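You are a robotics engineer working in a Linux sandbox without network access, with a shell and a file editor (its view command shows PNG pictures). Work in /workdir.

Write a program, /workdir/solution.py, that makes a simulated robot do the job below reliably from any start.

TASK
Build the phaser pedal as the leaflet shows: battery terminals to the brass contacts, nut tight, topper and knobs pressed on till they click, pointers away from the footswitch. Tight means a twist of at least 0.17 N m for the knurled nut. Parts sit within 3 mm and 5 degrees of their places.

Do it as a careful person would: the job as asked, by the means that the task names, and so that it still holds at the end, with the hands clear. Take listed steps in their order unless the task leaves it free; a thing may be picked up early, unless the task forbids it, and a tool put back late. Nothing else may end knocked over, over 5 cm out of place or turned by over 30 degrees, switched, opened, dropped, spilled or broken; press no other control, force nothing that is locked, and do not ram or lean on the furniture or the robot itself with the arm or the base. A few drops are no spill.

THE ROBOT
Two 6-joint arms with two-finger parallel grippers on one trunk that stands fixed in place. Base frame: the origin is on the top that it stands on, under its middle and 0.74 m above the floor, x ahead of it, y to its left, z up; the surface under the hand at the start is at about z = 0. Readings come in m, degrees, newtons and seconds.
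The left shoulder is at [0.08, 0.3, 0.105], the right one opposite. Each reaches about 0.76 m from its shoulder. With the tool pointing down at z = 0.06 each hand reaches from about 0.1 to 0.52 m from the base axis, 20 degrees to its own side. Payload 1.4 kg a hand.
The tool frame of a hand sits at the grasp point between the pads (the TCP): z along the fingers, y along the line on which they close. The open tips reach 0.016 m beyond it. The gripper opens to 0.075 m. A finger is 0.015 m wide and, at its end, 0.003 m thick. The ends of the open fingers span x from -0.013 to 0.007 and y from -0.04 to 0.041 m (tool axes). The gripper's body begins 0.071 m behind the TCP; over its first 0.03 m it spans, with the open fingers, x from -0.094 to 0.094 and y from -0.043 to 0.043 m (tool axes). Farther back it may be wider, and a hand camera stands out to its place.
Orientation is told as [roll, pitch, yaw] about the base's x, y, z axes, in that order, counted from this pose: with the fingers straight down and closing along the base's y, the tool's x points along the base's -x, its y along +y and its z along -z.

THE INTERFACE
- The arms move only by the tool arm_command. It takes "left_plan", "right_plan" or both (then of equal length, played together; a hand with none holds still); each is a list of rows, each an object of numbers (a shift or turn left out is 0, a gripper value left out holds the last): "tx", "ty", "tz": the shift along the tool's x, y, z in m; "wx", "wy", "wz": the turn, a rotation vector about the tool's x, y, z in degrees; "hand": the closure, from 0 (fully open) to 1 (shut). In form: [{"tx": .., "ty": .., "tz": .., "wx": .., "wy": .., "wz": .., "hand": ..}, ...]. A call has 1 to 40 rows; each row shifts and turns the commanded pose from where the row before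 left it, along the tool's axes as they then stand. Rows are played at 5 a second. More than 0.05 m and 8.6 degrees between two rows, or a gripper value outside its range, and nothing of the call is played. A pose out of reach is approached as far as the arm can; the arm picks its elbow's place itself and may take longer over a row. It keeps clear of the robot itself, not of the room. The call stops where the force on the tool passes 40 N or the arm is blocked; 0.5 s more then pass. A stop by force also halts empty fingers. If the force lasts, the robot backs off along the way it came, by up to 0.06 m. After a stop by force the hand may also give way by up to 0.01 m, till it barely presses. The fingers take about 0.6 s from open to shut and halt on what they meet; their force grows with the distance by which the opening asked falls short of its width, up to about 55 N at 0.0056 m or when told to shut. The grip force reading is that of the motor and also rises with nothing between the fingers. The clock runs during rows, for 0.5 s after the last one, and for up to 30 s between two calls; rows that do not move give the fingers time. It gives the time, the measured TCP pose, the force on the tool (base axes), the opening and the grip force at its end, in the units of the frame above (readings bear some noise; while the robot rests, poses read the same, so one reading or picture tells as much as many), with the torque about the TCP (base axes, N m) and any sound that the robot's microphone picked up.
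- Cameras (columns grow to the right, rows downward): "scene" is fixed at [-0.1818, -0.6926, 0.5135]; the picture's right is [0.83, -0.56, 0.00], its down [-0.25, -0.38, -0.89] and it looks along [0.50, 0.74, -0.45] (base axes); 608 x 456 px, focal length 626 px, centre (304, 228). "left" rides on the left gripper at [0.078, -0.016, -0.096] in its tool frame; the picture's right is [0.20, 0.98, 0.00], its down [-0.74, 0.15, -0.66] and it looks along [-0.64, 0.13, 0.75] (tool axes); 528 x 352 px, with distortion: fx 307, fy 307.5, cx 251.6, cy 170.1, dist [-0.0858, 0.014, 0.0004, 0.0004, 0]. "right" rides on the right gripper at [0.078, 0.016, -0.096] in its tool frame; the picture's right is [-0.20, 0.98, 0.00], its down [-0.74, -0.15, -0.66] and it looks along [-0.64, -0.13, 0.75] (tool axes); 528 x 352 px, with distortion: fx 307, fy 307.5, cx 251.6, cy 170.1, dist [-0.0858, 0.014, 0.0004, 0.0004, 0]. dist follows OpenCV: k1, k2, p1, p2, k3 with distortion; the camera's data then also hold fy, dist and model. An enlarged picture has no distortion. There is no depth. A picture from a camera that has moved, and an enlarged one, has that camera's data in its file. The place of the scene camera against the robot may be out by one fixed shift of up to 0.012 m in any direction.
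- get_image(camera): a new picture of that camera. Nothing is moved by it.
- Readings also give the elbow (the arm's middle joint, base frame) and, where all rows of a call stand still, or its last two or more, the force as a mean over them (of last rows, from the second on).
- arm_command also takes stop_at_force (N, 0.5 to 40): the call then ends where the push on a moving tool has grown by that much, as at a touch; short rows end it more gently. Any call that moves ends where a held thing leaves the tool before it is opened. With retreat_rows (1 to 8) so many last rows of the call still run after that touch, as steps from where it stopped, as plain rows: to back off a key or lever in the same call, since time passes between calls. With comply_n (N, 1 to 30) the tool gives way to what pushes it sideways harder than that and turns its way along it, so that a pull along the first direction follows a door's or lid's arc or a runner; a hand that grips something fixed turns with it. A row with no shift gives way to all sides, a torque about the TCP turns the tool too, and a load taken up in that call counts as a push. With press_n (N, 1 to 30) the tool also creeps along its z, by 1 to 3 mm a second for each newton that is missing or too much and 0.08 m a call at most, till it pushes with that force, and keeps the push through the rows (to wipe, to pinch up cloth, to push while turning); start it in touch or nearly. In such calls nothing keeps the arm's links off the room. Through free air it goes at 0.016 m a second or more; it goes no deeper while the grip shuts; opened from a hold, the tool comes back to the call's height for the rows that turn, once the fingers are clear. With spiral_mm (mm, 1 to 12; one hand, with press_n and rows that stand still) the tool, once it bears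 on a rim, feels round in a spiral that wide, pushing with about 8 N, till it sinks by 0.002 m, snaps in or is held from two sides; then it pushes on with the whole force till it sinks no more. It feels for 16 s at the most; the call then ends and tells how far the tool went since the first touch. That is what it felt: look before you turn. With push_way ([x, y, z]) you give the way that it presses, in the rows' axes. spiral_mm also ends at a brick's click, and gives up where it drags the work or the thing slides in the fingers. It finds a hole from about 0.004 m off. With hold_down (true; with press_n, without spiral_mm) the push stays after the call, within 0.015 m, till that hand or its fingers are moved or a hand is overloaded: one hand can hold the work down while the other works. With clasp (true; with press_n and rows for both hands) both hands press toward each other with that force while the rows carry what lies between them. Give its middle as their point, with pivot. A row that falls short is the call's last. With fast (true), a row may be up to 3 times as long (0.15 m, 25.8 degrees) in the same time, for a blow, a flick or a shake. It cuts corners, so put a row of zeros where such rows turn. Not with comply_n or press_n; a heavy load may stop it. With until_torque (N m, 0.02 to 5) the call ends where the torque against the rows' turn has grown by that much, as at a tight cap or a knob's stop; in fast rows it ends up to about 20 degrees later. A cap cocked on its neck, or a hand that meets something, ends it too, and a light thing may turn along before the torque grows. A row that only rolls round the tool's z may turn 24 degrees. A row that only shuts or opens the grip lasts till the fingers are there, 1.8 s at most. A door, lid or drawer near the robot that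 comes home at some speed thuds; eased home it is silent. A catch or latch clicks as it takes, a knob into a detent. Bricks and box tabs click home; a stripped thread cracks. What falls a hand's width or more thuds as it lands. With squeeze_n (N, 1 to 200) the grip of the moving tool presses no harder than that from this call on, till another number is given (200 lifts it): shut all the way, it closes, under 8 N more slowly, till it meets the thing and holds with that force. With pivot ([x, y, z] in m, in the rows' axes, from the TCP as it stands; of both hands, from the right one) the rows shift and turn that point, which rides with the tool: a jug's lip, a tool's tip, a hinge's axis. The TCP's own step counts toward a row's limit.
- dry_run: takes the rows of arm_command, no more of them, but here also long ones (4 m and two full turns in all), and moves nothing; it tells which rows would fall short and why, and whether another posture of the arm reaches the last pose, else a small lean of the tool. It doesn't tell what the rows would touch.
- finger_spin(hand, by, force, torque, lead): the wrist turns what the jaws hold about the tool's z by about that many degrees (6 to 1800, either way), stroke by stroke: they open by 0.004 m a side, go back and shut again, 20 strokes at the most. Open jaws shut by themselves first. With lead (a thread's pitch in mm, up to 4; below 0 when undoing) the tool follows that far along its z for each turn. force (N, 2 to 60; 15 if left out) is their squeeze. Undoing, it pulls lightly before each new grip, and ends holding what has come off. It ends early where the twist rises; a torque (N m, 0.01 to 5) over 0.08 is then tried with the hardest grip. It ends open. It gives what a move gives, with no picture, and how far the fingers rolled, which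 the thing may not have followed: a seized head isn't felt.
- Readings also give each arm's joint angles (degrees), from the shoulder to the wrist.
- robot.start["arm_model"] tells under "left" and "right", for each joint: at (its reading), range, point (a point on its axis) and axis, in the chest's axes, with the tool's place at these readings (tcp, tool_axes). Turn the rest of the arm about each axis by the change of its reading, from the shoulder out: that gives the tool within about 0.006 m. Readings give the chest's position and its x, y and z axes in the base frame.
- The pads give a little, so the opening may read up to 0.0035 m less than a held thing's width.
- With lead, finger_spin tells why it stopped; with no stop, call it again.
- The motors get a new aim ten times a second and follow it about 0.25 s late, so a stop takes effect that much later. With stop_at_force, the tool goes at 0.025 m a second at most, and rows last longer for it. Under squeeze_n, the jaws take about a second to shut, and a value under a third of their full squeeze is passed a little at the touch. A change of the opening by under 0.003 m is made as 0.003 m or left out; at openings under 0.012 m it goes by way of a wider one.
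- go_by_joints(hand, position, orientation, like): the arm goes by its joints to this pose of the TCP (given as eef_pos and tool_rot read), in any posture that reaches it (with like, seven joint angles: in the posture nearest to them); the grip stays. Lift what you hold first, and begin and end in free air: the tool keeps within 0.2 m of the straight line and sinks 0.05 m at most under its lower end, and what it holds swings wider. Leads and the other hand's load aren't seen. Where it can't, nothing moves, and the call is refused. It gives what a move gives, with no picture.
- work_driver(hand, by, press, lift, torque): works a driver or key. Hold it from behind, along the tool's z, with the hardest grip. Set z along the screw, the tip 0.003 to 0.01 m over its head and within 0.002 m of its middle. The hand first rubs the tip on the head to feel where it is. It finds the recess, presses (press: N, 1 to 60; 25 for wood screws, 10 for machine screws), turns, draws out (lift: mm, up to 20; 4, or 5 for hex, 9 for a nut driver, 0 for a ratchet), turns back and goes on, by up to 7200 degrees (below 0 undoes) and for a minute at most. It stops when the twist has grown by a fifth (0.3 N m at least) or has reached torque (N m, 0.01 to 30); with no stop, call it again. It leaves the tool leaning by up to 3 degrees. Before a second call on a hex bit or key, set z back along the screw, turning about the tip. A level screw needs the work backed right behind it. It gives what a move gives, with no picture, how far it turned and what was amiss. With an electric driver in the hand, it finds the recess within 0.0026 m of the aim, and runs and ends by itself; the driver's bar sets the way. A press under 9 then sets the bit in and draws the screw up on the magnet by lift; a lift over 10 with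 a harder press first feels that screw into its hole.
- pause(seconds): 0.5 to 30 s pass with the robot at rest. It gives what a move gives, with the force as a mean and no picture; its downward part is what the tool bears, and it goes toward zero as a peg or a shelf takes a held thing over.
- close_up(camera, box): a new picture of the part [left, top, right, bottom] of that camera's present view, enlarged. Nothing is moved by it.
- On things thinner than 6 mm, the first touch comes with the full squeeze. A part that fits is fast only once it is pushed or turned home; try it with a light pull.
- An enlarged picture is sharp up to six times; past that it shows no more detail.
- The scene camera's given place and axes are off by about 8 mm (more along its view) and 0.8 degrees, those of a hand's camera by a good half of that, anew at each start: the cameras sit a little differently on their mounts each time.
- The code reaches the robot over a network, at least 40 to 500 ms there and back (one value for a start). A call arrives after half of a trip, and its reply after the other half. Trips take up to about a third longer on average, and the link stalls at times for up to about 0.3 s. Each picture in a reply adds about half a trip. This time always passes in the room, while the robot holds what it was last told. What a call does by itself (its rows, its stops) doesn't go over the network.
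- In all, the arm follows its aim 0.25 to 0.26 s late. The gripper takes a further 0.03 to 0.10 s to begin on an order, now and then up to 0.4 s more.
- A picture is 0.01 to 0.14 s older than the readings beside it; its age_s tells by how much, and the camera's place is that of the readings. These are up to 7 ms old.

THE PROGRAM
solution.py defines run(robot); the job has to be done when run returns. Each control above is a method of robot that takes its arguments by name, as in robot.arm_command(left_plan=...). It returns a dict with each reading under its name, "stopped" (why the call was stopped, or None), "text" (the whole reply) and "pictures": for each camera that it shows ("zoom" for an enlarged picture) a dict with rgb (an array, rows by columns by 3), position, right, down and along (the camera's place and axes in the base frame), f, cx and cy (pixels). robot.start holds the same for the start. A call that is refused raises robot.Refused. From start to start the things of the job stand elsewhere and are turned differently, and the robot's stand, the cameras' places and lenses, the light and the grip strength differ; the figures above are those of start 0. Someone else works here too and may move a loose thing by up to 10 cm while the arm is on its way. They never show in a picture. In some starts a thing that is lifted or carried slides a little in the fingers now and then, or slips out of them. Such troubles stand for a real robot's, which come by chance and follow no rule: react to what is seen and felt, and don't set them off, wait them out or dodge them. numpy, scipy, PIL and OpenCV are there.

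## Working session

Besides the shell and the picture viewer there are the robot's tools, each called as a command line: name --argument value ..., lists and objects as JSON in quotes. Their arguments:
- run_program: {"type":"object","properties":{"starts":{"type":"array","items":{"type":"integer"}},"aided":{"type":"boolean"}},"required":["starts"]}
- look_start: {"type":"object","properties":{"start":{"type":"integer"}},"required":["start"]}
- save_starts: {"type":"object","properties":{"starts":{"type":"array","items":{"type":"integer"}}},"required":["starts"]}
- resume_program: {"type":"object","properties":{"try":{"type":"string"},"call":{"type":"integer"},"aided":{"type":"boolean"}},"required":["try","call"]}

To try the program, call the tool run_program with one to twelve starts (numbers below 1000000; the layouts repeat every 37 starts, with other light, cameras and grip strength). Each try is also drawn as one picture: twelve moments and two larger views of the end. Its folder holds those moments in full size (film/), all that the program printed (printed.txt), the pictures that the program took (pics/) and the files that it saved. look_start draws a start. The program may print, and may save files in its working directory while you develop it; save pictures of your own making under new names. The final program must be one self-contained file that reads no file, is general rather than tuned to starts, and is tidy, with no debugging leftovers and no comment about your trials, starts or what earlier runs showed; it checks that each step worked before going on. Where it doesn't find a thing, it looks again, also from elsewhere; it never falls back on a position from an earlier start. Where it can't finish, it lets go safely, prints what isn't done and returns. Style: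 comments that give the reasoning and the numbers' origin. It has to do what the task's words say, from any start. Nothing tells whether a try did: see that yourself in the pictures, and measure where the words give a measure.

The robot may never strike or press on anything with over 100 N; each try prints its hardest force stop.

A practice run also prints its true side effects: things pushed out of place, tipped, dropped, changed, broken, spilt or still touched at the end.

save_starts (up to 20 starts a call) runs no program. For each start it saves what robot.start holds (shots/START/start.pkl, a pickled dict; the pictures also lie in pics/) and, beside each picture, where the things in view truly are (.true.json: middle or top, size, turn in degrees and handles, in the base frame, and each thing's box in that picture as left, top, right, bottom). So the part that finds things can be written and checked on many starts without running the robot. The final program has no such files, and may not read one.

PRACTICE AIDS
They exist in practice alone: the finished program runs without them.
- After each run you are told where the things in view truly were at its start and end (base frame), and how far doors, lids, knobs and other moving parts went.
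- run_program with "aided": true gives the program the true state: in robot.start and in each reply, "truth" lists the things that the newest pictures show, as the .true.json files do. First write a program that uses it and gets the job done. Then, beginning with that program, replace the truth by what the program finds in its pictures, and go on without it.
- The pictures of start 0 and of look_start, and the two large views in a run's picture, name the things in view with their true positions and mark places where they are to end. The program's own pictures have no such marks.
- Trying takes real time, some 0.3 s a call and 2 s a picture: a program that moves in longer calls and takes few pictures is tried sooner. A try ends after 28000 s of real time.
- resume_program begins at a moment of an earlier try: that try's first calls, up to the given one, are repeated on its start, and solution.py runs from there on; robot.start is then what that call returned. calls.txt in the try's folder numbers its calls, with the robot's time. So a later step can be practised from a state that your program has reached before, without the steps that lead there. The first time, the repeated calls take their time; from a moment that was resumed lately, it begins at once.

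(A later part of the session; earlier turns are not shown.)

```bash
cd /workdir; ls runs/033_start43 | head -40; ls runs/033_start43/pics | wc -l; grep -n "TROUBLE\|slipped\|found\|done " runs/033_start43/trace.txt | cut -c1-200 | head -40; echo; grep -n "TROUBLE\|slipped\|found\|done " runs/033_start47/trace.txt | cut -c1-200 | head -40; cat tmp/ov.py tmp/lib.py
```

```text
calls.txt
ck182.pkl
ck265.pkl
ck350.pkl
ck438.pkl
ck45.pkl
ck50.pkl
ck522.pkl
ck605.pkl
ck688.pkl
ck73.pkl
ck78.pkl
ck97.pkl
film
film.png
log.pkl
pics
printed.txt
solution.py
trace.txt
906
2:  3   3.1    found circuit board l2 0.50/0.79 at [249.65 153.02  12.56] 3.2
3:  4   3.1    found battery l3 0.58/0.79 at [342.69 190.68   5.34] 3.2
4:  5   3.1    found first jack l4 0.53/0.81 at [223.96 228.12   5.23] 2.9
5:  6   3.1    found second jack l5 0.51/0.79 at [278.99 230.14   4.75] 2.7
9:  9  15.1    found base l7 0.48/0.74 at [239.62 -46.     1.53] 7.9
21: 14  24.4    found nut r10 0.54/0.81 at [ 235.71 -250.42    4.92] -4.5
22: 15  24.4    found topper r11 0.61/0.86 at [ 261.16 -296.35    6.07] -4.1
23: 16  24.4    found black knob r12 0.53/0.80 at [ 355.22 -260.06    5.26] -5.2
24: 17  24.4    found red knob r13 0.53/0.81 at [ 321.   -301.21    6.01] -5.4
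25: 18  24.4    found cream knob r14 0.52/0.77 at [ 294.51 -254.96    6.45] -4.5
31: 21  33.0    found shell r16 0.56/0.83 at [ 296.96 -201.68    4.19] -5.1
84: 50  74.2 done first jack [ 0.06  0.05  0.16 -0.79 -0.62 -0.33]
85: 50  74.2 CHECKPOINT done first jack at call 50
133: 78 115.6 done second jack [-0.16  0.26  0.21  0.17 -0.55 -0.37]
134: 78 115.6 CHECKPOINT done second jack at call 78
161: 97 139.1   TROUBLE the battery slipped out of the fingers
286:182 429.2   TROUBLE the battery is nowhere to be seen
413:265 717.7   TROUBLE the battery is nowhere to be seen
534:350 1022.5   TROUBLE the battery is nowhere to be seen
658:438 1313.3   TROUBLE the battery is nowhere to be seen
783:522 1587.4   TROUBLE the battery is nowhere to be seen
904:605 1876.0   TROUBLE the battery is nowhere to be seen
1027:688 2170.9   TROUBLE the battery is nowhere to be seen

2:  3   3.0    found circuit board l2 0.46/0.76 at [245.35 155.79  13.89] -10.6
3:  4   3.0    found first jack l3 0.48/0.75 at [239.52 233.4    5.32] -10.5
4:  5   3.0    found second jack l4 0.49/0.76 at [293.49 222.54   5.41] -10.2
7:  8  12.9    found base l6 0.50/0.76 at [289.69 -55.03   1.55] -7.1
8:  9  12.9    found battery l7 0.59/0.72 at [344.19 170.39   6.09] -8.7
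19: 15  22.8    found nut r11 0.55/0.83 at [ 229.8  -266.98    5.18] 0.1
20: 16  22.8    found black knob r12 0.50/0.79 at [ 349.3  -266.86    5.77] -0.5
21: 17  22.8    found red knob r13 0.53/0.80 at [ 318.15 -310.43    6.97] 0.4
22: 18  22.8    found cream knob r14 0.51/0.78 at [ 288.32 -266.49    7.09] -0.4
99: 62  67.6 done first jack [ 0.46  0.11  0.34 -0.53 -0.54  0.27]
100: 62  67.6 CHECKPOINT done first jack at call 62
157: 96 104.5 done second jack [-0.03 -0.31  0.27  0.4  -0.52 -0.36]
158: 96 104.5 CHECKPOINT done second jack at call 96
210:126 131.0 done battery [-0.45 -0.06  0.07 -0.84 -0.22 -0.04]
211:126 131.0 CHECKPOINT done battery at call 126
235:143 148.4   TROUBLE the circuit board slipped out of the fingers
293:198 234.0   TROUBLE the circuit board is nowhere to be seen
346:253 325.5   TROUBLE the circuit board is nowhere to be seen
397:308 418.1   TROUBLE the circuit board is nowhere to be seen
447:362 505.8   TROUBLE the circuit board is nowhere to be seen
496:418 603.3   TROUBLE the circuit board is nowhere to be seen
548:474 699.8   TROUBLE the circuit board is nowhere to be seen
599:530 799.1   TROUBLE the circuit board is nowhere to be seen
"""ov.py RUN pics(comma) [cols] [width]: overlays of the fits"""
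from lib import *
d,st,log=runlog(sys.argv[1]);Z=zooms(d);ims=[];cols=int(sys.argv[3]) if len(sys.argv)>3 else 3;W=int(sys.argv[4]) if len(sys.argv)>4 else 528
first=min(e[3]['zoom']['number'] for e in log if e[0]=='call' and e[1]=='close_up');n=sum(1 for e in log if e[0]=='call' and e[1]=='close_up');Z=Z[-n:]
for k in map(int,sys.argv[2].split(',')):
    im=cv2.imread(Z[k-first]);sc=W/im.shape[1];im=cv2.resize(im,(W,int(W*2/3)),interpolation=cv2.INTER_CUBIC);im=np.clip(255*(im/255.)**0.7,0,255).astype('u1')
    fits={}
    for e in log:
        if e[0]=='fit' and e[1]==k: fits[e[2].split(str(k))[0]]=e
    if not os.environ.get('BARE'):
      for j,e in enumerate(fits.values()):
        for u in (e[5]+.5)*sc-.5: cv2.circle(im,tuple(np.round(u*4).astype(int)),3,(0,0,255) if 'FAILED' in e[2] else [(0,255,0),(255,255,0),(255,0,255)][j%3],-1,cv2.LINE_AA,2)
    im=im[::-1,::-1].copy();cv2.putText(im,str(k),(5,18),0,0.55,(0,255,255),1);ims.append(im)
while len(ims)%cols: ims.append(ims[0]*0)
cv2.imwrite('/workdir/tmp/a.png',np.vstack([np.hstack(ims[i:i+cols]) for i in range(0,len(ims),cols)]))
import sys,types,pickle,glob,os
import numpy as np,cv2
sys.path.insert(0,'/workdir')
def load(path='/workdir/solution.py'):
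    mod=types.ModuleType('sol');sys.modules['sol']=mod
    exec(compile(open(path).read(),path,'exec'),mod.__dict__);mod.DEV['offline']=True
    return mod
def runlog(d):
    d=glob.glob('/workdir/runs/'+d+'*')[0] if not os.path.isdir(d) else d
    st,log=pickle.load(open(d+'/log.pkl','rb'));return d,st,log
def zooms(d): return sorted(glob.glob(d+'/pics/*zoom.png'),key=lambda f:int(os.path.basename(f).split('_')[0]))
```

```bash
cd /workdir; sed -n 140,215p runs/033_start43/trace.txt | cut -c1-190; echo; sed -n 222,262p runs/033_start47/trace.txt | cut -c1-190
```

```text
 81 120.1    see battery l47 0.50/0.82 s19 len 258 d[ 0.74  1.82 -1.37 -0.43  0.08  0.03]
 81 120.1    see circuit board l47 0.49/0.76 s11 len 933 d[ 0.27 -0.03 -0.24  0.15  0.27  0.15]
 82 120.1    see battery l48 0.58/0.77 s11 len 259 d[-0.35  0.36  0.72  0.01  0.02  0.15]
 82 120.1   pick battery: miss [  0.68   2.35 -75.93  -0.51  -0.49   0.42] doubt [0.2  0.31 0.46 0.16 0.15 0.19]
 84 123.7    see battery l49 0.59/0.82 s1 len 253 d[ 0.54 -0.03  0.47 -0.   -0.01 -0.06]
 84 123.7   pick battery: miss [ -0.97   0.14 -17.07   0.08   0.08  -0.18] doubt [0.14 0.29 0.49 0.18 0.17 0.2 ]
 86 125.7    see battery l50 0.60/0.82 s1 len 250 d[-0.3  -0.24  0.29  0.01  0.    0.05]
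 86 125.7   pick battery: miss [ 0.59 -1.45  0.56 -0.09 -0.15  0.16] doubt [0.12 0.28 0.45 0.17 0.16 0.2 ]
 88 127.7    see battery l51 0.57/0.81 s8 len 251 d[-0.12 -0.64  0.26  0.02  0.22 -0.17]
 88 127.7   pick battery: miss [-2.16  0.57  1.32  0.12  0.33  0.02] doubt [0.12 0.27 0.44 0.17 0.15 0.2 ]
 90 129.7    see battery l52 0.54/0.81 s8 len 251 d[-0.55  0.84  0.23 -0.   -0.02  0.07]
 90 129.7   pick battery: miss [ 0.39  0.21  1.33  0.16 -0.3  -0.01] doubt [0.12 0.27 0.44 0.16 0.15 0.19]
 92 131.6    see battery l53 0.58/0.81 s3 len 251 d[ 0.19 -0.47  0.23  0.02 -0.02 -0.03]
 92 131.6   pick battery: miss [ 0.04 -0.3   1.46 -0.14 -0.04 -0.14] doubt [0.12 0.26 0.44 0.16 0.15 0.19]
 94 133.6    see battery l54 0.58/0.81 s3 len 251 d[ 0.38 -0.47 -0.09 -0.04 -0.03  0.07]
 94 133.6   pick battery: miss [-0.11  0.4   0.35  0.12  0.13  0.09] doubt [0.12 0.26 0.43 0.16 0.15 0.19]
 95 135.6       arm_command squeeze_n=40 F[ 1.1 -0.9  0.4] M[0.   0.05 0.  ] w25.2 None | 
 95 135.6   gripped battery: opening 25.2
 96 135.6    see battery l55 0.59/0.81 s1 len 195 d[-0.55 -0.22 -0.09 -0.17 -0.22  0.13]
 96 135.6   held battery: [ 0.12  0.32  0.01 -0.29 -0.14 -0.12]
 97 139.1       arm_command  F[ 2.7 -0.4  1.5] M[0.03 0.04 0.01] w0.0 stopped in row 6 (left hand): the held thing left the tool; the commanded pose is now the measured one | stopped in row 
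 97 139.1   TROUBLE the battery slipped out of the fingers
 97 139.1 CHECKPOINT trouble battery at call 97
 99 141.6    dry every row is in reach
100 141.6    dry every row is in reach
101 141.6    dry every row is in reach
103 145.7    fingers left 0.82 s19 [  7.5    2.03 -12.47   0.02   0.39   0.05]
103 145.7    see base l56 0.22/0.68 s8 len 261 d[ 1.51  1.51 -0.18 -0.02 -0.52 -0.18]
103 145.7    see circuit board l56 0.35/0.74 s6 len 255 d[-0.74 -0.02 -0.13 -0.03  0.38  0.19]
107 162.6    fingers left 0.80 s8 [  7.59   2.02 -12.54   0.01   0.38   0.06]
107 162.6      rival circuit board 0.72 s4 -> 0.72 s1 len 459 d[-0.16 -0.87 -0.35  0.18  0.18 -0.2 ]
107 162.6    see circuit board l59 0.48/0.72 s4 len 461 d[-0.15 -0.82 -0.43  0.14  0.17 -0.11]
112 187.5    fingers left 0.76 s5 [  7.56   2.03 -12.55   0.03   0.39   0.05]
112 187.5      rival base 0.65 s6 -> 0.65 s7 len 642 d[ 0.39  5.02  1.85 -0.21  0.65 -1.  ]
112 187.5    see base l63 0.32/0.65 s6 len 670 d[ 0.21  1.61 -0.3  -0.01  0.07 -0.33]
112 187.5    see circuit board l63 0.45/0.75 s4 len 858 d[-0.05  0.65  0.53  0.05  0.2   0.14]
112 187.5    see shell l63 0.44/0.82 s2 len 239 d[ 0.34 -0.03  0.62 -0.05 -0.04  0.06]
117 212.0    fingers left 0.81 s7 [  7.54   2.01 -12.45   0.02   0.38   0.05]
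117 212.0    see circuit board l67 0.42/0.74 s4 len 815 d[-1.85 -0.01  0.11 -0.02  0.28  0.16]
120 221.6    fingers left 0.80 s11 [  7.61   2.03 -12.43   0.03   0.34   0.04]
120 221.6      rival base 0.73 s7 -> 0.73 s4 len 1488 d[-0.28 -1.44  1.69  0.11 -0.09  0.1 ]
120 221.6    see base l69 0.39/0.73 s7 len 1488 d[-0.34 -1.33  1.84  0.   -0.03  0.06]
120 221.6      rival circuit board 0.68 s17 -> 0.69 s14 len 475 d[ 0.07  0.3  -2.41 -0.46 -0.08 -0.67]
120 221.6    see circuit board l69 0.44/0.68 s17 len 477 d[-0.03  0.11 -2.16 -0.53 -0.06 -0.02]
120 221.6    see shell l69 0.50/0.79 s19 len 417 d[-0.07 -0.31 -1.51  0.42  0.38  0.06]
126 250.0    fingers left 0.80 s6 [  7.62   2.05 -12.44   0.04   0.35   0.05]
126 250.0    see circuit board l74 0.42/0.74 s4 len 852 d[ 0.32  1.51 -0.47  0.12 -0.19  0.19]
130 263.8    fingers left 0.81 s12 [  7.64   2.01 -12.46   0.04   0.35   0.04]
130 263.8    see base l77 0.27/0.71 s7 len 481 d[-0.71  1.45 -1.06  0.08 -0.38 -0.22]
130 263.8      rival circuit board 0.73 s8 -> 0.73 s3 len 532 d[-1.09  0.51  0.47 -0.1   0.22  0.81]
130 263.8    see circuit board l77 0.41/0.73 s8 len 537 d[-0.98  0.15  0.22 -0.14  0.32  0.23]
133 273.4    fingers left 0.81 s4 [  7.64   1.94 -12.43   0.02   0.34   0.01]
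133 273.4    see base l79 0.21/0.77 s16 len 226 d[ 0.87 -3.12  0.79 -0.58  0.37  0.46]
133 273.4      rival circuit board 0.74 s16 -> 0.74 s4 len 844 d[ 0.    0.88  0.91  0.3  -0.23 -1.17]
133 273.4    see circuit board l79 0.43/0.74 s16 len 842 d[-0.31  0.76  1.5   0.12 -0.07 -0.37]
137 288.6    fingers left 0.81 s15 [  7.75   1.94 -12.33   0.03   0.27   0.01]
137 288.6    see base l82 0.45/0.75 s2 len 1521 d[-1.17 -0.42  0.71 -0.13  0.08 -0.12]
137 288.6      rival circuit board 0.73 s12 -> 0.74 s1 len 866 d[-0.51 -1.08 -0.31 -0.01 -0.12 -0.22]
137 288.6    see circuit board l82 0.41/0.73 s12 len 866 d[ 0.02 -0.5  -1.16 -0.04 -0.13  0.06]
137 288.6    see shell l82 0.55/0.80 s10 len 482 d[-0.2   0.36  0.06  0.29 -0.01  0.09]
141 301.6    fingers left 0.82 s9 [  7.78   1.89 -12.31   0.02   0.26  -0.01]
141 301.6      rival base 0.70 s7 -> 0.70 s3 len 1231 d[ 1.04  1.73  0.54  0.14  0.3  -0.34]
141 301.6    see base l85 0.44/0.70 s7 len 1226 d[ 1.1   1.5   0.3   0.14  0.08 -0.11]
141 301.6    see circuit board l85 0.35/0.77 s3 len 301 d[-0.39  0.25 -0.17 -0.1   0.1   0.11]
141 301.6    see shell l85 0.42/0.83 s3 len 273 d[-0.17 -0.12  0.15  0.01  0.09 -0.03]
145 318.7    fingers left 0.82 s6 [  7.79   1.88 -12.3    0.02   0.25  -0.01]
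145 318.7    see circuit board l88 0.45/0.76 s6 len 475 d[-1.26  1.71 -0.22  0.06  0.24  0.23]
148 327.0    fingers left 0.78 s5 [  7.82   1.86 -12.27   0.02   0.24  -0.02]
148 327.0    see circuit board l90 0.42/0.76 s4 len 405 d[0.43 0.77 0.4  0.13 0.12 0.33]
153 350.0    fingers left 0.79 s12 [  7.85   1.86 -12.28   0.02   0.22  -0.02]
153 350.0      rival base 0.65 s7 -> 0.66 s4 len 1250 d[-2.13 -0.58 -1.51  0.01  0.18 -0.07]
153 350.0    see base l94 0.40/0.65 s7 len 1241 d[-2.17 -0.64 -1.62  0.07  0.18 -0.17]
153 350.0      rival circuit board 0.74 s13 -> 0.74 s1 len 841 d[ 1.58  0.65  0.34  0.08  0.03 -0.33]
153 350.0    see circuit board l94 0.43/0.74 s13 len 841 d[ 1.51  0.51  0.16 -0.03  0.09 -0.38]
153 350.0    see shell l94 0.43/0.82 s2 len 237 d[ 0.18 -0.11  0.24 -0.06 -0.05  0.02]
158 368.7    fingers right 0.82 s6 [ 3.87 -1.08  0.2  -0.13  0.15 -0.16]

134 139.2    see circuit board l79 0.48/0.77 s10 len 784 d[-0.4  -1.15 -0.46  0.07  0.08 -0.3 ]
134 139.2   pick circuit board: miss [ 1.76 -0.89 -0.02 -0.26 -0.57 -0.28] doubt [0.24 0.09 0.32 0.13 0.14 0.17]
136 140.7    see circuit board l80 0.50/0.77 s2 len 782 d[-0.15 -0.12  0.24 -0.07  0.03 -0.14]
136 140.7   pick circuit board: miss [ 0.47 -0.66  1.13 -0.11 -0.11  0.14] doubt [0.23 0.09 0.3  0.12 0.13 0.17]
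138 142.1    see circuit board l81 0.46/0.78 s5 len 788 d[ 0.32  0.47  0.08 -0.1  -0.02  0.12]
138 142.1   pick circuit board: miss [-1.63  0.61 -0.27  0.12  0.21  0.04] doubt [0.23 0.09 0.3  0.12 0.13 0.17]
140 143.5    see circuit board l82 0.50/0.77 s0 len 786 d[ 0.09 -0.03 -0.1  -0.07  0.    0.02]
140 143.5   pick circuit board: miss [ 0.   -0.11 -0.14 -0.07 -0.08  0.04] doubt [0.23 0.09 0.3  0.12 0.13 0.17]
141 145.3       arm_command squeeze_n=25.0 F[-0.3  1.2 -0.5] M[ 0.    0.   -0.02] w45.2 None | 
141 145.3   gripped circuit board: opening 45.2
142 145.3    see circuit board l83 0.51/0.77 s0 len 750 d[-0.29 -0.04  0.04  0.17  0.02 -0.33]
142 145.3   held circuit board: [-0.21  0.15  0.09  0.01 -0.15  0.3 ]
143 148.4       arm_command  F[-1.  -0.6 -0.5] M[ 0.01 -0.03  0.01] w4.2 stopped in row 6 (left hand): the held thing left the tool; the commanded pose is now the measured one | stopped in r
143 148.4   TROUBLE the circuit board slipped out of the fingers
143 148.4 CHECKPOINT trouble circuit board at call 143
145 151.0    dry every row is in reach
146 151.0    dry every row is in reach
147 151.0    dry every row is in reach
149 153.2    fingers left 0.74 s13 [-3.4   1.98  6.26  0.52  0.23  0.36]
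149 153.2    see base l84 0.42/0.74 s4 len 783 d[0.32 0.57 0.37 0.06 0.25 0.35]
151 156.6    fingers left 0.78 s11 [-3.37  1.92  6.29  0.52  0.21  0.33]
153 162.4    fingers left 0.79 s6 [-3.34  1.91  6.28  0.52  0.2   0.32]
153 162.4    see base l86 0.44/0.73 s4 len 896 d[ 1.06  1.45 -0.41  0.04  0.18  0.33]
156 172.9    fingers left 0.79 s9 [-3.36  1.84  6.31  0.51  0.2   0.28]
158 175.7    fingers left 0.79 s11 [-3.33  1.86  6.31  0.52  0.19  0.29]
158 175.7      rival base 0.73 s4 -> 0.73 s1 len 1231 d[-1.23 -2.02  0.2  -0.26  0.09 -0.22]
158 175.7    see base l89 0.38/0.73 s4 len 1246 d[-1.2  -2.1   0.14 -0.31  0.1  -0.24]
160 178.7    fingers left 0.79 s10 [-3.3   1.84  6.34  0.51  0.17  0.28]
162 180.9    fingers left 0.76 s10 [-3.27  1.85  6.32  0.52  0.17  0.29]
162 180.9    see base l91 0.28/0.69 s3 len 467 d[ 0.95  1.32 -1.72  0.2   0.2   0.06]
164 183.7    fingers left 0.77 s11 [-3.24  1.82  6.35  0.52  0.14  0.27]
166 185.9    fingers left 0.75 s6 [-3.23  1.8   6.34  0.53  0.14  0.26]
166 185.9      rival base 0.73 s10 -> 0.73 s4 len 1123 d[-2.36 -2.23  1.35 -0.39  0.17 -0.44]
166 185.9    see base l93 0.43/0.73 s10 len 1115 d[-2.44 -2.22  1.4  -0.47  0.24 -0.43]
168 188.1    fingers left 0.77 s9 [-3.17  1.8   6.42  0.52  0.09  0.26]
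168 188.1      rival base 0.74 s14 -> 0.74 s8 len 936 d[ 1.95  2.25  0.18  0.35 -0.39  0.25]
168 188.1    see base l94 0.44/0.74 s14 len 935 d[ 1.94  2.29  0.13  0.44 -0.39  0.22]
170 191.7    fingers left 0.79 s6 [-3.16  1.78  6.45  0.53  0.07  0.25]
172 193.9    fingers left 0.81 s10 [-3.14  1.79  6.45  0.53  0.07  0.25]
174 197.9    fingers left 0.80 s5 [-3.13  1.8   6.45  0.53  0.06  0.25]
174 197.9      rival base 0.71 s7 -> 0.71 s5 len 1317 d[-1.18  1.1  -1.51  0.07  0.48  0.31]
```

```bash
cd /workdir/tmp; BARE=1 python3 ov.py 033_start43 55,56,57,58,59,60,63,64,67 3 480; cp a.png a43.png; BARE=1 python3 ov.py 033_start47 83,84,85,86,87,88,89,90,91 3 480; cp a.png a47.png
```

```text
(no output)
```

View /workdir/tmp/a43.png

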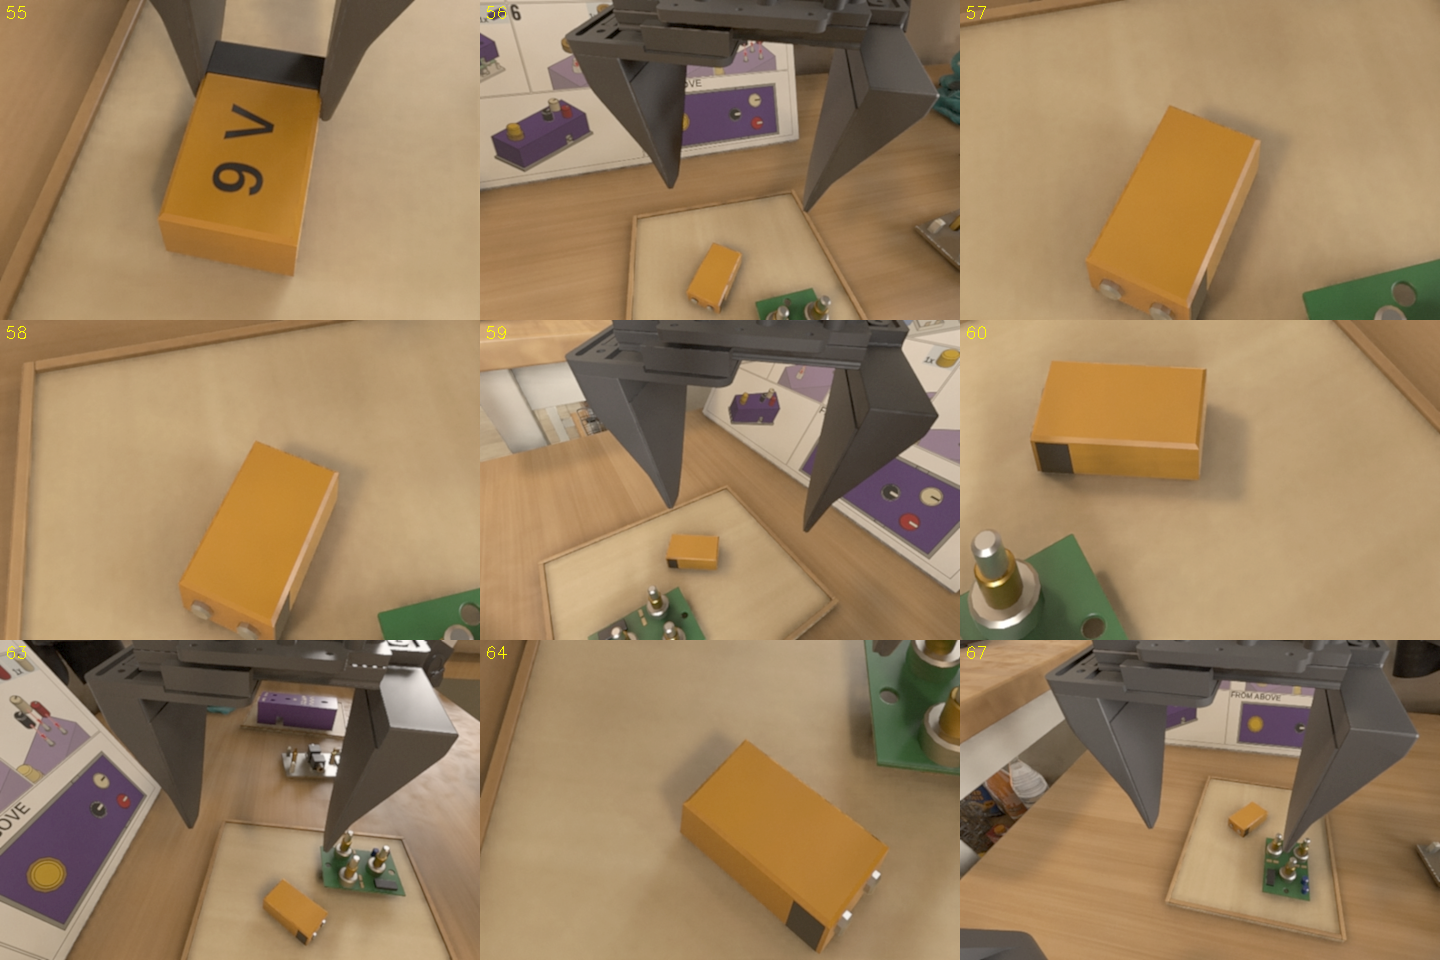

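View /workdir/tmp/a47.png

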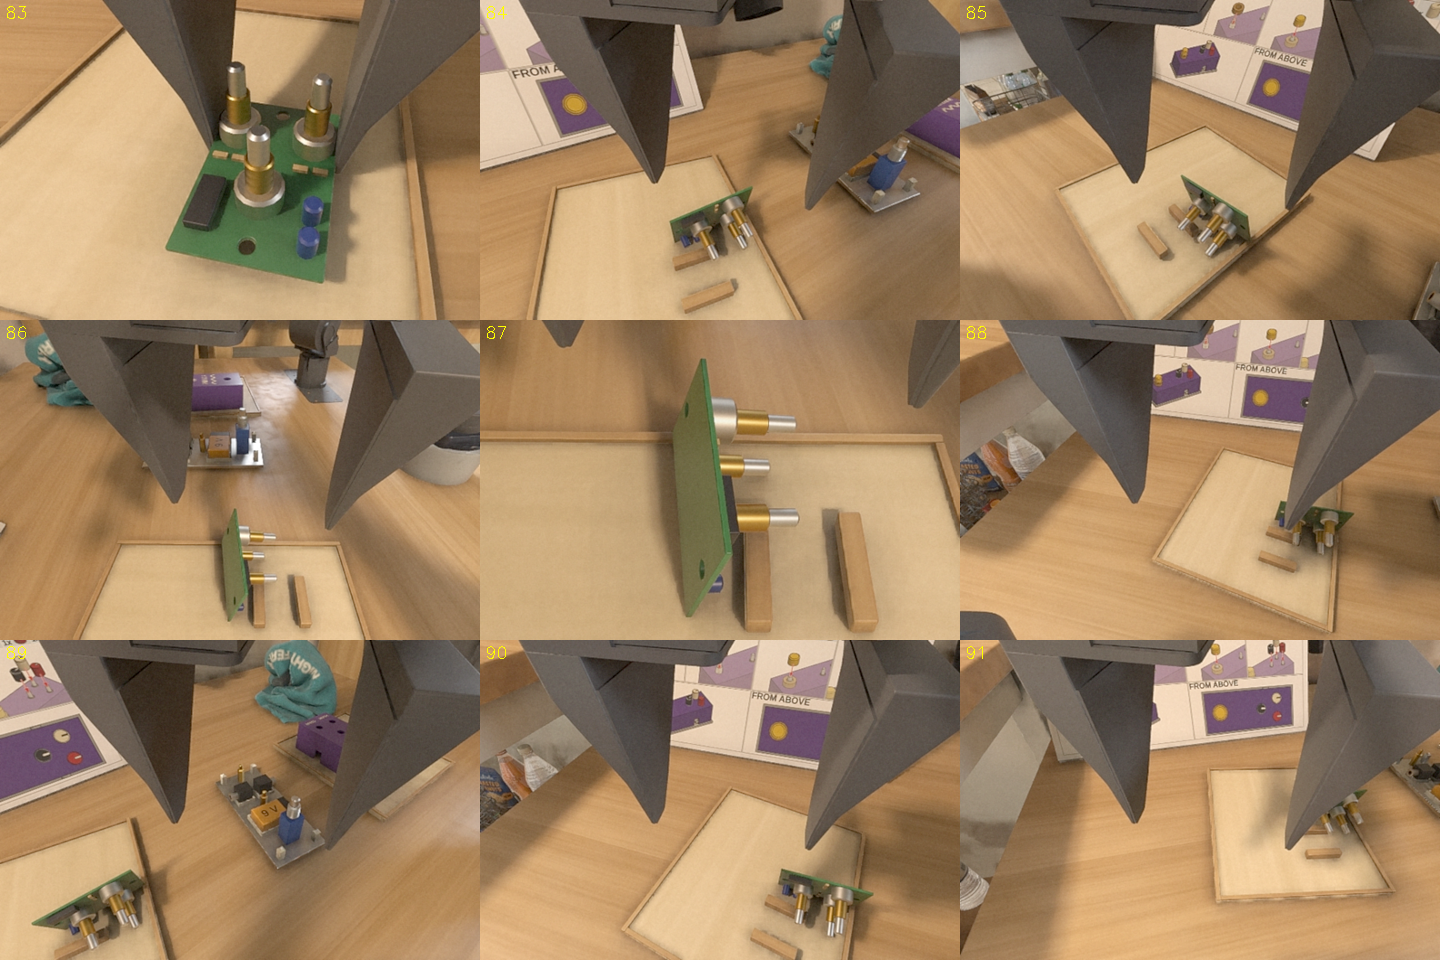

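```bash
cd /workdir; grep -h -B3 "left the tool" runs/*/trace.txt | grep "left the tool\|held " | cut -c1-150 | head -60; for r in 40 44 46 51 53; do echo == $r; grep -n "TROUBLE\|found fallen\|shift " runs/033_start$r/trace.txt | cut -c1-160; done
```

```text
333 431.4       arm_command fast=False until_torque=0.15 F[ 0.2 -0.1  0.3] M[ 0.   -0.07  0.02] w0.0 stopped in row 24 (right hand): the held thing le
387 472.1       arm_command  F[-0.6  0.9  0.4] M[-0.03  0.12  0.  ] w0.0 stopped in row 3 (right hand): the held thing left the tool; the commanded po
101 141.7   held battery: [ 0.87  1.13 -1.74  0.69  0.61  0.63]
102 144.7       arm_command  F[ 7.4 -2.4  3. ] M[0.07 0.12 0.09] w21.6 stopped in row 6 (left hand): the held thing left the tool; the commanded pose 
174 203.5   held shell: [-0.55 -0.11 -1.94 -0.12 -0.22  0.11]
175 206.1       arm_command  F[ 0.2 -0.3  1.2] M[-0.03  0.09 -0.01] w29.7 stopped in row 5 (right hand): the held thing left the tool; the commanded p
106 121.5       arm_command  F[-6.2  6.1 -2. ] M[-0.08 -0.01  0.11] w17.6 stopped in row 7 (left hand): the held thing left the tool; the commanded po
175 211.9   held shell: [-1.63 -0.17 -2.62 -0.17 -0.34  0.03]
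176 214.6       arm_command  F[1.1 1.6 0.1] M[-0.1   0.03 -0.03] w38.9 stopped in row 6 (right hand): the held thing left the tool; the commanded pose
 96 135.6   held battery: [ 0.12  0.32  0.01 -0.29 -0.14 -0.12]
 97 139.1       arm_command  F[ 2.7 -0.4  1.5] M[0.03 0.04 0.01] w0.0 stopped in row 6 (left hand): the held thing left the tool; the commanded pose i
242 264.5   held battery: [ 0.56  0.08 -1.61  0.1  -0.37  0.35]
243 267.1       arm_command  F[ 0.   0.7 -0.4] M[-0.02 -0.03  0.  ] w0.0 stopped in row 5 (left hand): the held thing left the tool; the commanded pos
155 218.2   held circuit board: [ 0.79  0.11  1.02 -0.33  0.23  0.04]
156 221.2       arm_command  F[ 2.5 -1.5  0.5] M[ 0.04  0.06 -0.05] w20.8 stopped in row 5 (left hand): the held thing left the tool; the commanded po
142 145.3   held circuit board: [-0.21  0.15  0.09  0.01 -0.15  0.3 ]
143 148.4       arm_command  F[-1.  -0.6 -0.5] M[ 0.01 -0.03  0.01] w4.2 stopped in row 6 (left hand): the held thing left the tool; the commanded pos
161 248.8   held shell: [-1.41 -0.07 -2.34 -0.02 -0.01  0.16]
162 252.3       arm_command  F[1.8 0.4 1.1] M[-0.11  0.03  0.09] w29.9 stopped in row 5 (right hand): the held thing left the tool; the commanded pose
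168 208.7   held shell: [-0.82 -0.28 -2.27 -0.07 -0.23 -0.1 ]
169 211.3       arm_command  F[3.6 1.5 1.4] M[0.01 0.06 0.05] w33.9 stopped in row 5 (right hand): the held thing left the tool; the commanded pose is
== 40
289:176 214.6   TROUBLE the shell slipped out of the fingers
300:183 219.8    found fallen shell r95 0.50/0.83 at [ 290.65 -160.44    5.13] t1 y-1.3
== 44
254:132 133.3   TROUBLE the first jack will not go into its seat
267:147 154.3    found fallen first jack l86 0.49/0.79 at [217.55 226.31   7.96] t1 y-5.8
398:219 236.6   TROUBLE the battery is no longer where it was
426:243 267.1   TROUBLE the battery slipped out of the fingers
434:250 272.8    found fallen battery l137 0.51/0.82 at [273.48 222.87   7.49] t1 y20.3
== 46
261:156 221.2   TROUBLE the circuit board slipped out of the fingers
268:163 227.6    found fallen circuit board l92 0.33/0.80 at [273.45 148.85  13.92] t0 y5.4
== 51
257:162 252.3   TROUBLE the shell slipped out of the fingers
267:169 259.2    found fallen shell r94 0.46/0.85 at [ 259.94 -156.81    5.49] t0 y-0.1
== 53
301:169 211.3   TROUBLE the shell slipped out of the fingers
313:177 216.6    found fallen shell r99 0.42/0.69 at [ 263.88 -153.88   11.53] t6 y175.9
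316:179 216.6   shift shell by right 180 rest 0 past 5.0 leans 6 0 to [ 293.06 -154.45    6.  ] y-30
330:184 229.6    found fallen shell r102 0.50/0.85 at [ 298.34 -156.25    4.7 ] t0 y-4.5
331:184 229.6   TROUBLE the shell or its neighbour is no longer where it was
```

```bash
cd /workdir; cat tmp/ed.py; cat tmp/replay.py; nproc; free -g | head -2; df -h /workdir | tail -1; du -sh runs
```

```text
def sub(s,a,b,n=1):
    assert s.count(a)>=1,a
    return s.replace(a,b) if n==0 else s.replace(a,b,n)
def between(s,a,b,new):
    i=s.index(a);j=s.index(b,i);return s[:i]+new+s[j:]
class F:
    def __init__(s,n):
        import glob;s.p=glob.glob(f'/workdir/src/{n}_*.py')[0];s.s=open(s.p).read()
    def sub(s,a,b,n=1): s.s=sub(s.s,a,b,n);return s
    def between(s,a,b,new): s.s=between(s.s,a,b,new);return s
    def save(s): open(s.p,'w').write(s.s)
"""replay.py RUN LEVEL MAXCALL: runs the present solution.py on a run's recorded replies (the calls are not compared)"""
from lib import *
class Done(BaseException): pass
def player(run,maxcall=10**9):
    d,st,log=runlog(run);C=[e for e in log if e[0]=='call'];Z=zooms(d)
    class P:
        start=st;Refused=KeyError;i=0;z=0
        def nxt(s,name):
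            while s.i<len(C) and C[s.i][1]!=name and name!='close_up': s.z+=C[s.i][1]=='close_up';s.i+=1
            if s.i>=min(len(C),maxcall) or C[s.i][1]!=name: raise Done
            r=dict(C[s.i][3]);s.i+=1;return r
        def arm_command(s,**k): return s.nxt('arm_command')
        def close_up(s,**k):
            r=s.nxt('close_up');r['pictures']={'zoom':dict(r['zoom'],rgb=cv2.imread(Z[s.z])[...,::-1])};s.z+=1;return r
    return P()
if __name__=='__main__':
    S=load();S.DEV['level']=int(sys.argv[2])
    try: S.main(S.Recorder(player(sys.argv[1],int(sys.argv[3]))))
    except Done: pass
2
               total        used        free      shared  buff/cache   available
Mem:               3           0           3           0           0           3
/dev/vda        252G  3.8G   78G   5% /
2.3G	runs
```

```bash
cd /workdir; cat tmp/mock2.py; ls tmp/*.py | tr '\n' ' '; sed -n 301,332p runs/033_start53/trace.txt | cut -c1-170
```

```text
"""kinematic mock without pictures: things are put at their true places; checks reach, rows and time"""
import pickle,numpy as np,os,sys,json,glob
os.chdir('/tmp')
M={'__name__':'sol'};import types;mod=types.ModuleType('sol');sys.modules['sol']=mod;M=mod.__dict__
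exec(compile(open('/workdir/solution.py').read(),'solution.py','exec'),M);Rotation=M['Rotation'];M['DEV']['offline']=True
M['Arm'].PLAY=np.zeros(6);M['Arm'].STIFFNESS=M['Arm'].STIFFNESS*1e4;NM=M['NM'];pose=M['pose']
LAY={}
for l in open('/workdir/tmp/layouts.txt'):
    if l[0].isdigit(): k=int(l.split()[0]);LAY[k]=[]
    else:
        n=l.split('[')[0].strip()
        if n in NM: LAY[k].append((NM[n],eval(l[l.index('['):l.index(']')+1]),float(l.split()[-1])))
class Mock:
    Refused=KeyError
    def __init__(s,k):
        s.start=pickle.load(open(f'/workdir/shots/{k}/start.pkl','rb'));s.T={};s.st=dict(s.start,text='')
        for h in('left','right'):
            r=s.start[h+'_tool_rot'];s.T[h]=M['hand_pose'](1000*np.array(s.start[h+'_eef_pos']),r[2],r[1],r[0])
        s.t=0;s.w=0;s.pics=0
    def dry_run(s,**k): return dict(text='every row is in reach',stopped=None)
    def arm_command(s,**k):
        for h in s.T:
            assert len(k.get(h+'_plan',[]))<=40
            for r in k.get(h+'_plan',[]):
                t=np.array([r[a] for a in('tx','ty','tz')]);w=np.array([r[a] for a in('wx','wy','wz')])
                F=3 if k.get('fast') else 1;assert np.linalg.norm(t)<.05*F and np.linalg.norm(w)<8.6*F,(t,w)
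                D=np.eye(4);D[:3,3]=t*1000;D[:3,:3]=Rotation.from_rotvec(w,degrees=True).as_matrix();s.T[h]=s.T[h]@D;s.t+=.2
                if 'hand' in r: s.st[h+'_gripper_width']=max(0.075*(1-r['hand']),s.w/1000 if r['hand']==1 else 0)
            s.st[h+'_eef_pos']=s.T[h][:3,3]/1000;s.st[h+'_tool_rot']=Rotation.from_matrix((s.T[h]@M['DOWN'])[:3,:3]).as_euler('xyz',degrees=True)
            if h+'_plan' in k:
                a=s.job.arms[h=='right'];q=np.zeros(7);q[a.JOINTS]=a.solve(s.T[h],a.q)[0];s.st[h+'_joint angles']=q;s.st[h+'_force']=[0,0,0]
        s.t+=.8;s.st['time_s']=s.t
        p=getattr(s,'part',None);s.st['text']='heard: snap'
        s.st['right_moment']=[0,0,max(0,0.5-p.miss()[2])*2 if p is not None and p.kind is M['NUT'] else 0]
        return dict(s.st)
for k in map(int,sys.argv[2:]) if sys.argv[2:] else range(20):
    m=Mock(k);M['DEV']['level']=int(sys.argv[1]);job=m.job=M['Job'](M['Recorder'](m))
    L=LAY[k];out=[]
    for t in job.eyes.things:
        n=t.name.split()[-1];c=[x for x in L if x[0]==n]
        if not c: continue
        L.remove(c[0]);t.put(None,pose((c[0][1][0]*1000,c[0][1][1]*1000,t.kind.stands[0]),c[0][2]+(0 if n in('nut','topper') else 90)),np.ones(6));t.found=True;t.home=t.pose()
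    def look(arm,*th,**kw): m.t+=.45;m.pics+=1;return [True]*len(th)
    job.eyes.look=look;job.look_round=lambda *a:[True]
    try: job.survey()
    except M['Trouble'] as e: print(k,'survey',e);continue
    def stay_hook(): pass
    for p in job.parts:
        if not p.found or not p.on.found: continue
        m.w=p.kind.width
        try:
            G=job.grip_for(p);g=G.tool
            out.append(p.name[:5]+' %d/%d'%tuple(np.round(Rotation.from_matrix((g@M['DOWN'])[:3,:3]).as_euler('xyz',degrees=True)[[2,1]]))+'/%d'%G.spare)
            m.part=p;job.fit(p)
        except M['Trouble'] as e: out.append(str(e));p.arm.load=None
    print(k,round(m.t),m.pics,' | '.join(out))
tmp/an.py tmp/cal.py tmp/cal2.py tmp/cum.py tmp/e1.py tmp/ed.py tmp/exp.py tmp/exp5.py tmp/fb.py tmp/fg.py tmp/idn.py tmp/lagfit.py tmp/lib.py tmp/m2.py tmp/mock.py tmp/mock2.py tmp/moves.py tmp/ov.py tmp/pl.py tmp/reach.py tmp/replay.py tmp/t1.py tmp/t2.py tmp/t3.py tmp/t4.py tmp/t5.py tmp/t6.py tmp/t7.py 169 211.3   TROUBLE the shell slipped out of the fingers
169 211.3 CHECKPOINT trouble shell at call 169
171 213.6    dry every row is in reach
172 213.6    dry every row is in reach
173 213.6    dry every row is in reach
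175 216.6    fingers right 0.72 s7 [-1.35  2.32  2.47 -0.57 -0.23  0.41]
175 216.6      rival base 0.70 s2 -> 0.70 s1 len 921 d[0.63 1.56 0.02 0.18 0.05 0.  ]
175 216.6    see base r97 0.41/0.70 s2 len 917 d[ 0.6   1.4   0.26  0.23  0.01 -0.02]
175 216.6    see black knob r97 0.42/0.81 s1 len 147 d[-0.19 -0.36 -0.08  0.   -0.03 -0.04]
175 216.6    see red knob r97 0.48/0.77 s1 len 159 d[-0.04 -0.02  0.35 -0.04  0.02  0.03]
175 216.6      rival cream knob 0.74 s9 -> 0.73 s1 len 156 d[ 0.66 -0.39 -0.27  0.13 -0.01 -0.89]
175 216.6    see cream knob r97 0.46/0.74 s9 len 156 d[ 0.6  -0.32 -0.55  0.2   0.07  0.33]
177 216.6    found fallen shell r99 0.42/0.69 at [ 263.88 -153.88   11.53] t6 y175.9
178 216.6    dry every row is in reach
179 216.6    dry every row is in reach
179 216.6   shift shell by right 180 rest 0 past 5.0 leans 6 0 to [ 293.06 -154.45    6.  ] y-30
182 229.6    fingers right 0.78 s6 [-1.5   2.36  2.3  -0.6  -0.15  0.44]
182 229.6      rival base 0.67 s2 -> 0.67 s1 len 765 d[-0.19 -0.34 -0.25  0.09  0.14 -0.25]
182 229.6    see base r100 0.41/0.67 s2 len 765 d[-0.22 -0.36 -0.27  0.05  0.16 -0.22]
182 229.6      rival shell 0.55 s120 -> 0.55 s54 len 452 d[ 2.7   3.44 -3.92  0.29 -0.9  -0.59]
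182 229.6    see shell r100 0.15/0.55 s120 len 454 d[ 2.92  2.9  -4.27 -0.41 -0.93 -0.46] FAILED
183 229.6      rival shell 0.55 s116 -> 0.55 s59 len 457 d[ 2.24  3.47 -4.16  0.29 -0.95 -0.59]
183 229.6    see shell r101 0.15/0.55 s116 len 456 d[ 2.53  3.05 -4.47 -0.27 -1.14 -0.52] FAILED
183 229.6    see nut r100 0.55/0.78 s4 len 170 d[-0.37 -0.62  0.46 -0.02  0.01 -0.01]
183 229.6    see topper r100 0.60/0.82 s1 len 107 d[-0.09 -0.08 -0.18  0.03  0.04 -0.05]
183 229.6    see black knob r100 0.39/0.79 s1 len 144 d[ 0.08 -0.1   0.03 -0.04  0.03  0.06]
183 229.6    see red knob r100 0.40/0.77 s1 len 44 d[ 0.1   0.02 -0.13  0.04 -0.02 -0.02]
183 229.6      rival cream knob 0.69 s2 -> 0.71 s1 len 122 d[-0.4   0.12  0.1   0.11  0.09  0.92]
183 229.6    see cream knob r100 0.41/0.69 s2 len 122 d[-0.08  0.01 -0.09  0.12  0.06 -0.22]
184 229.6    found fallen shell r102 0.50/0.85 at [ 298.34 -156.25    4.7 ] t0 y-4.5
184 229.6   TROUBLE the shell or its neighbour is no longer where it was
184 229.6 CHECKPOINT trouble shell at call 184
```

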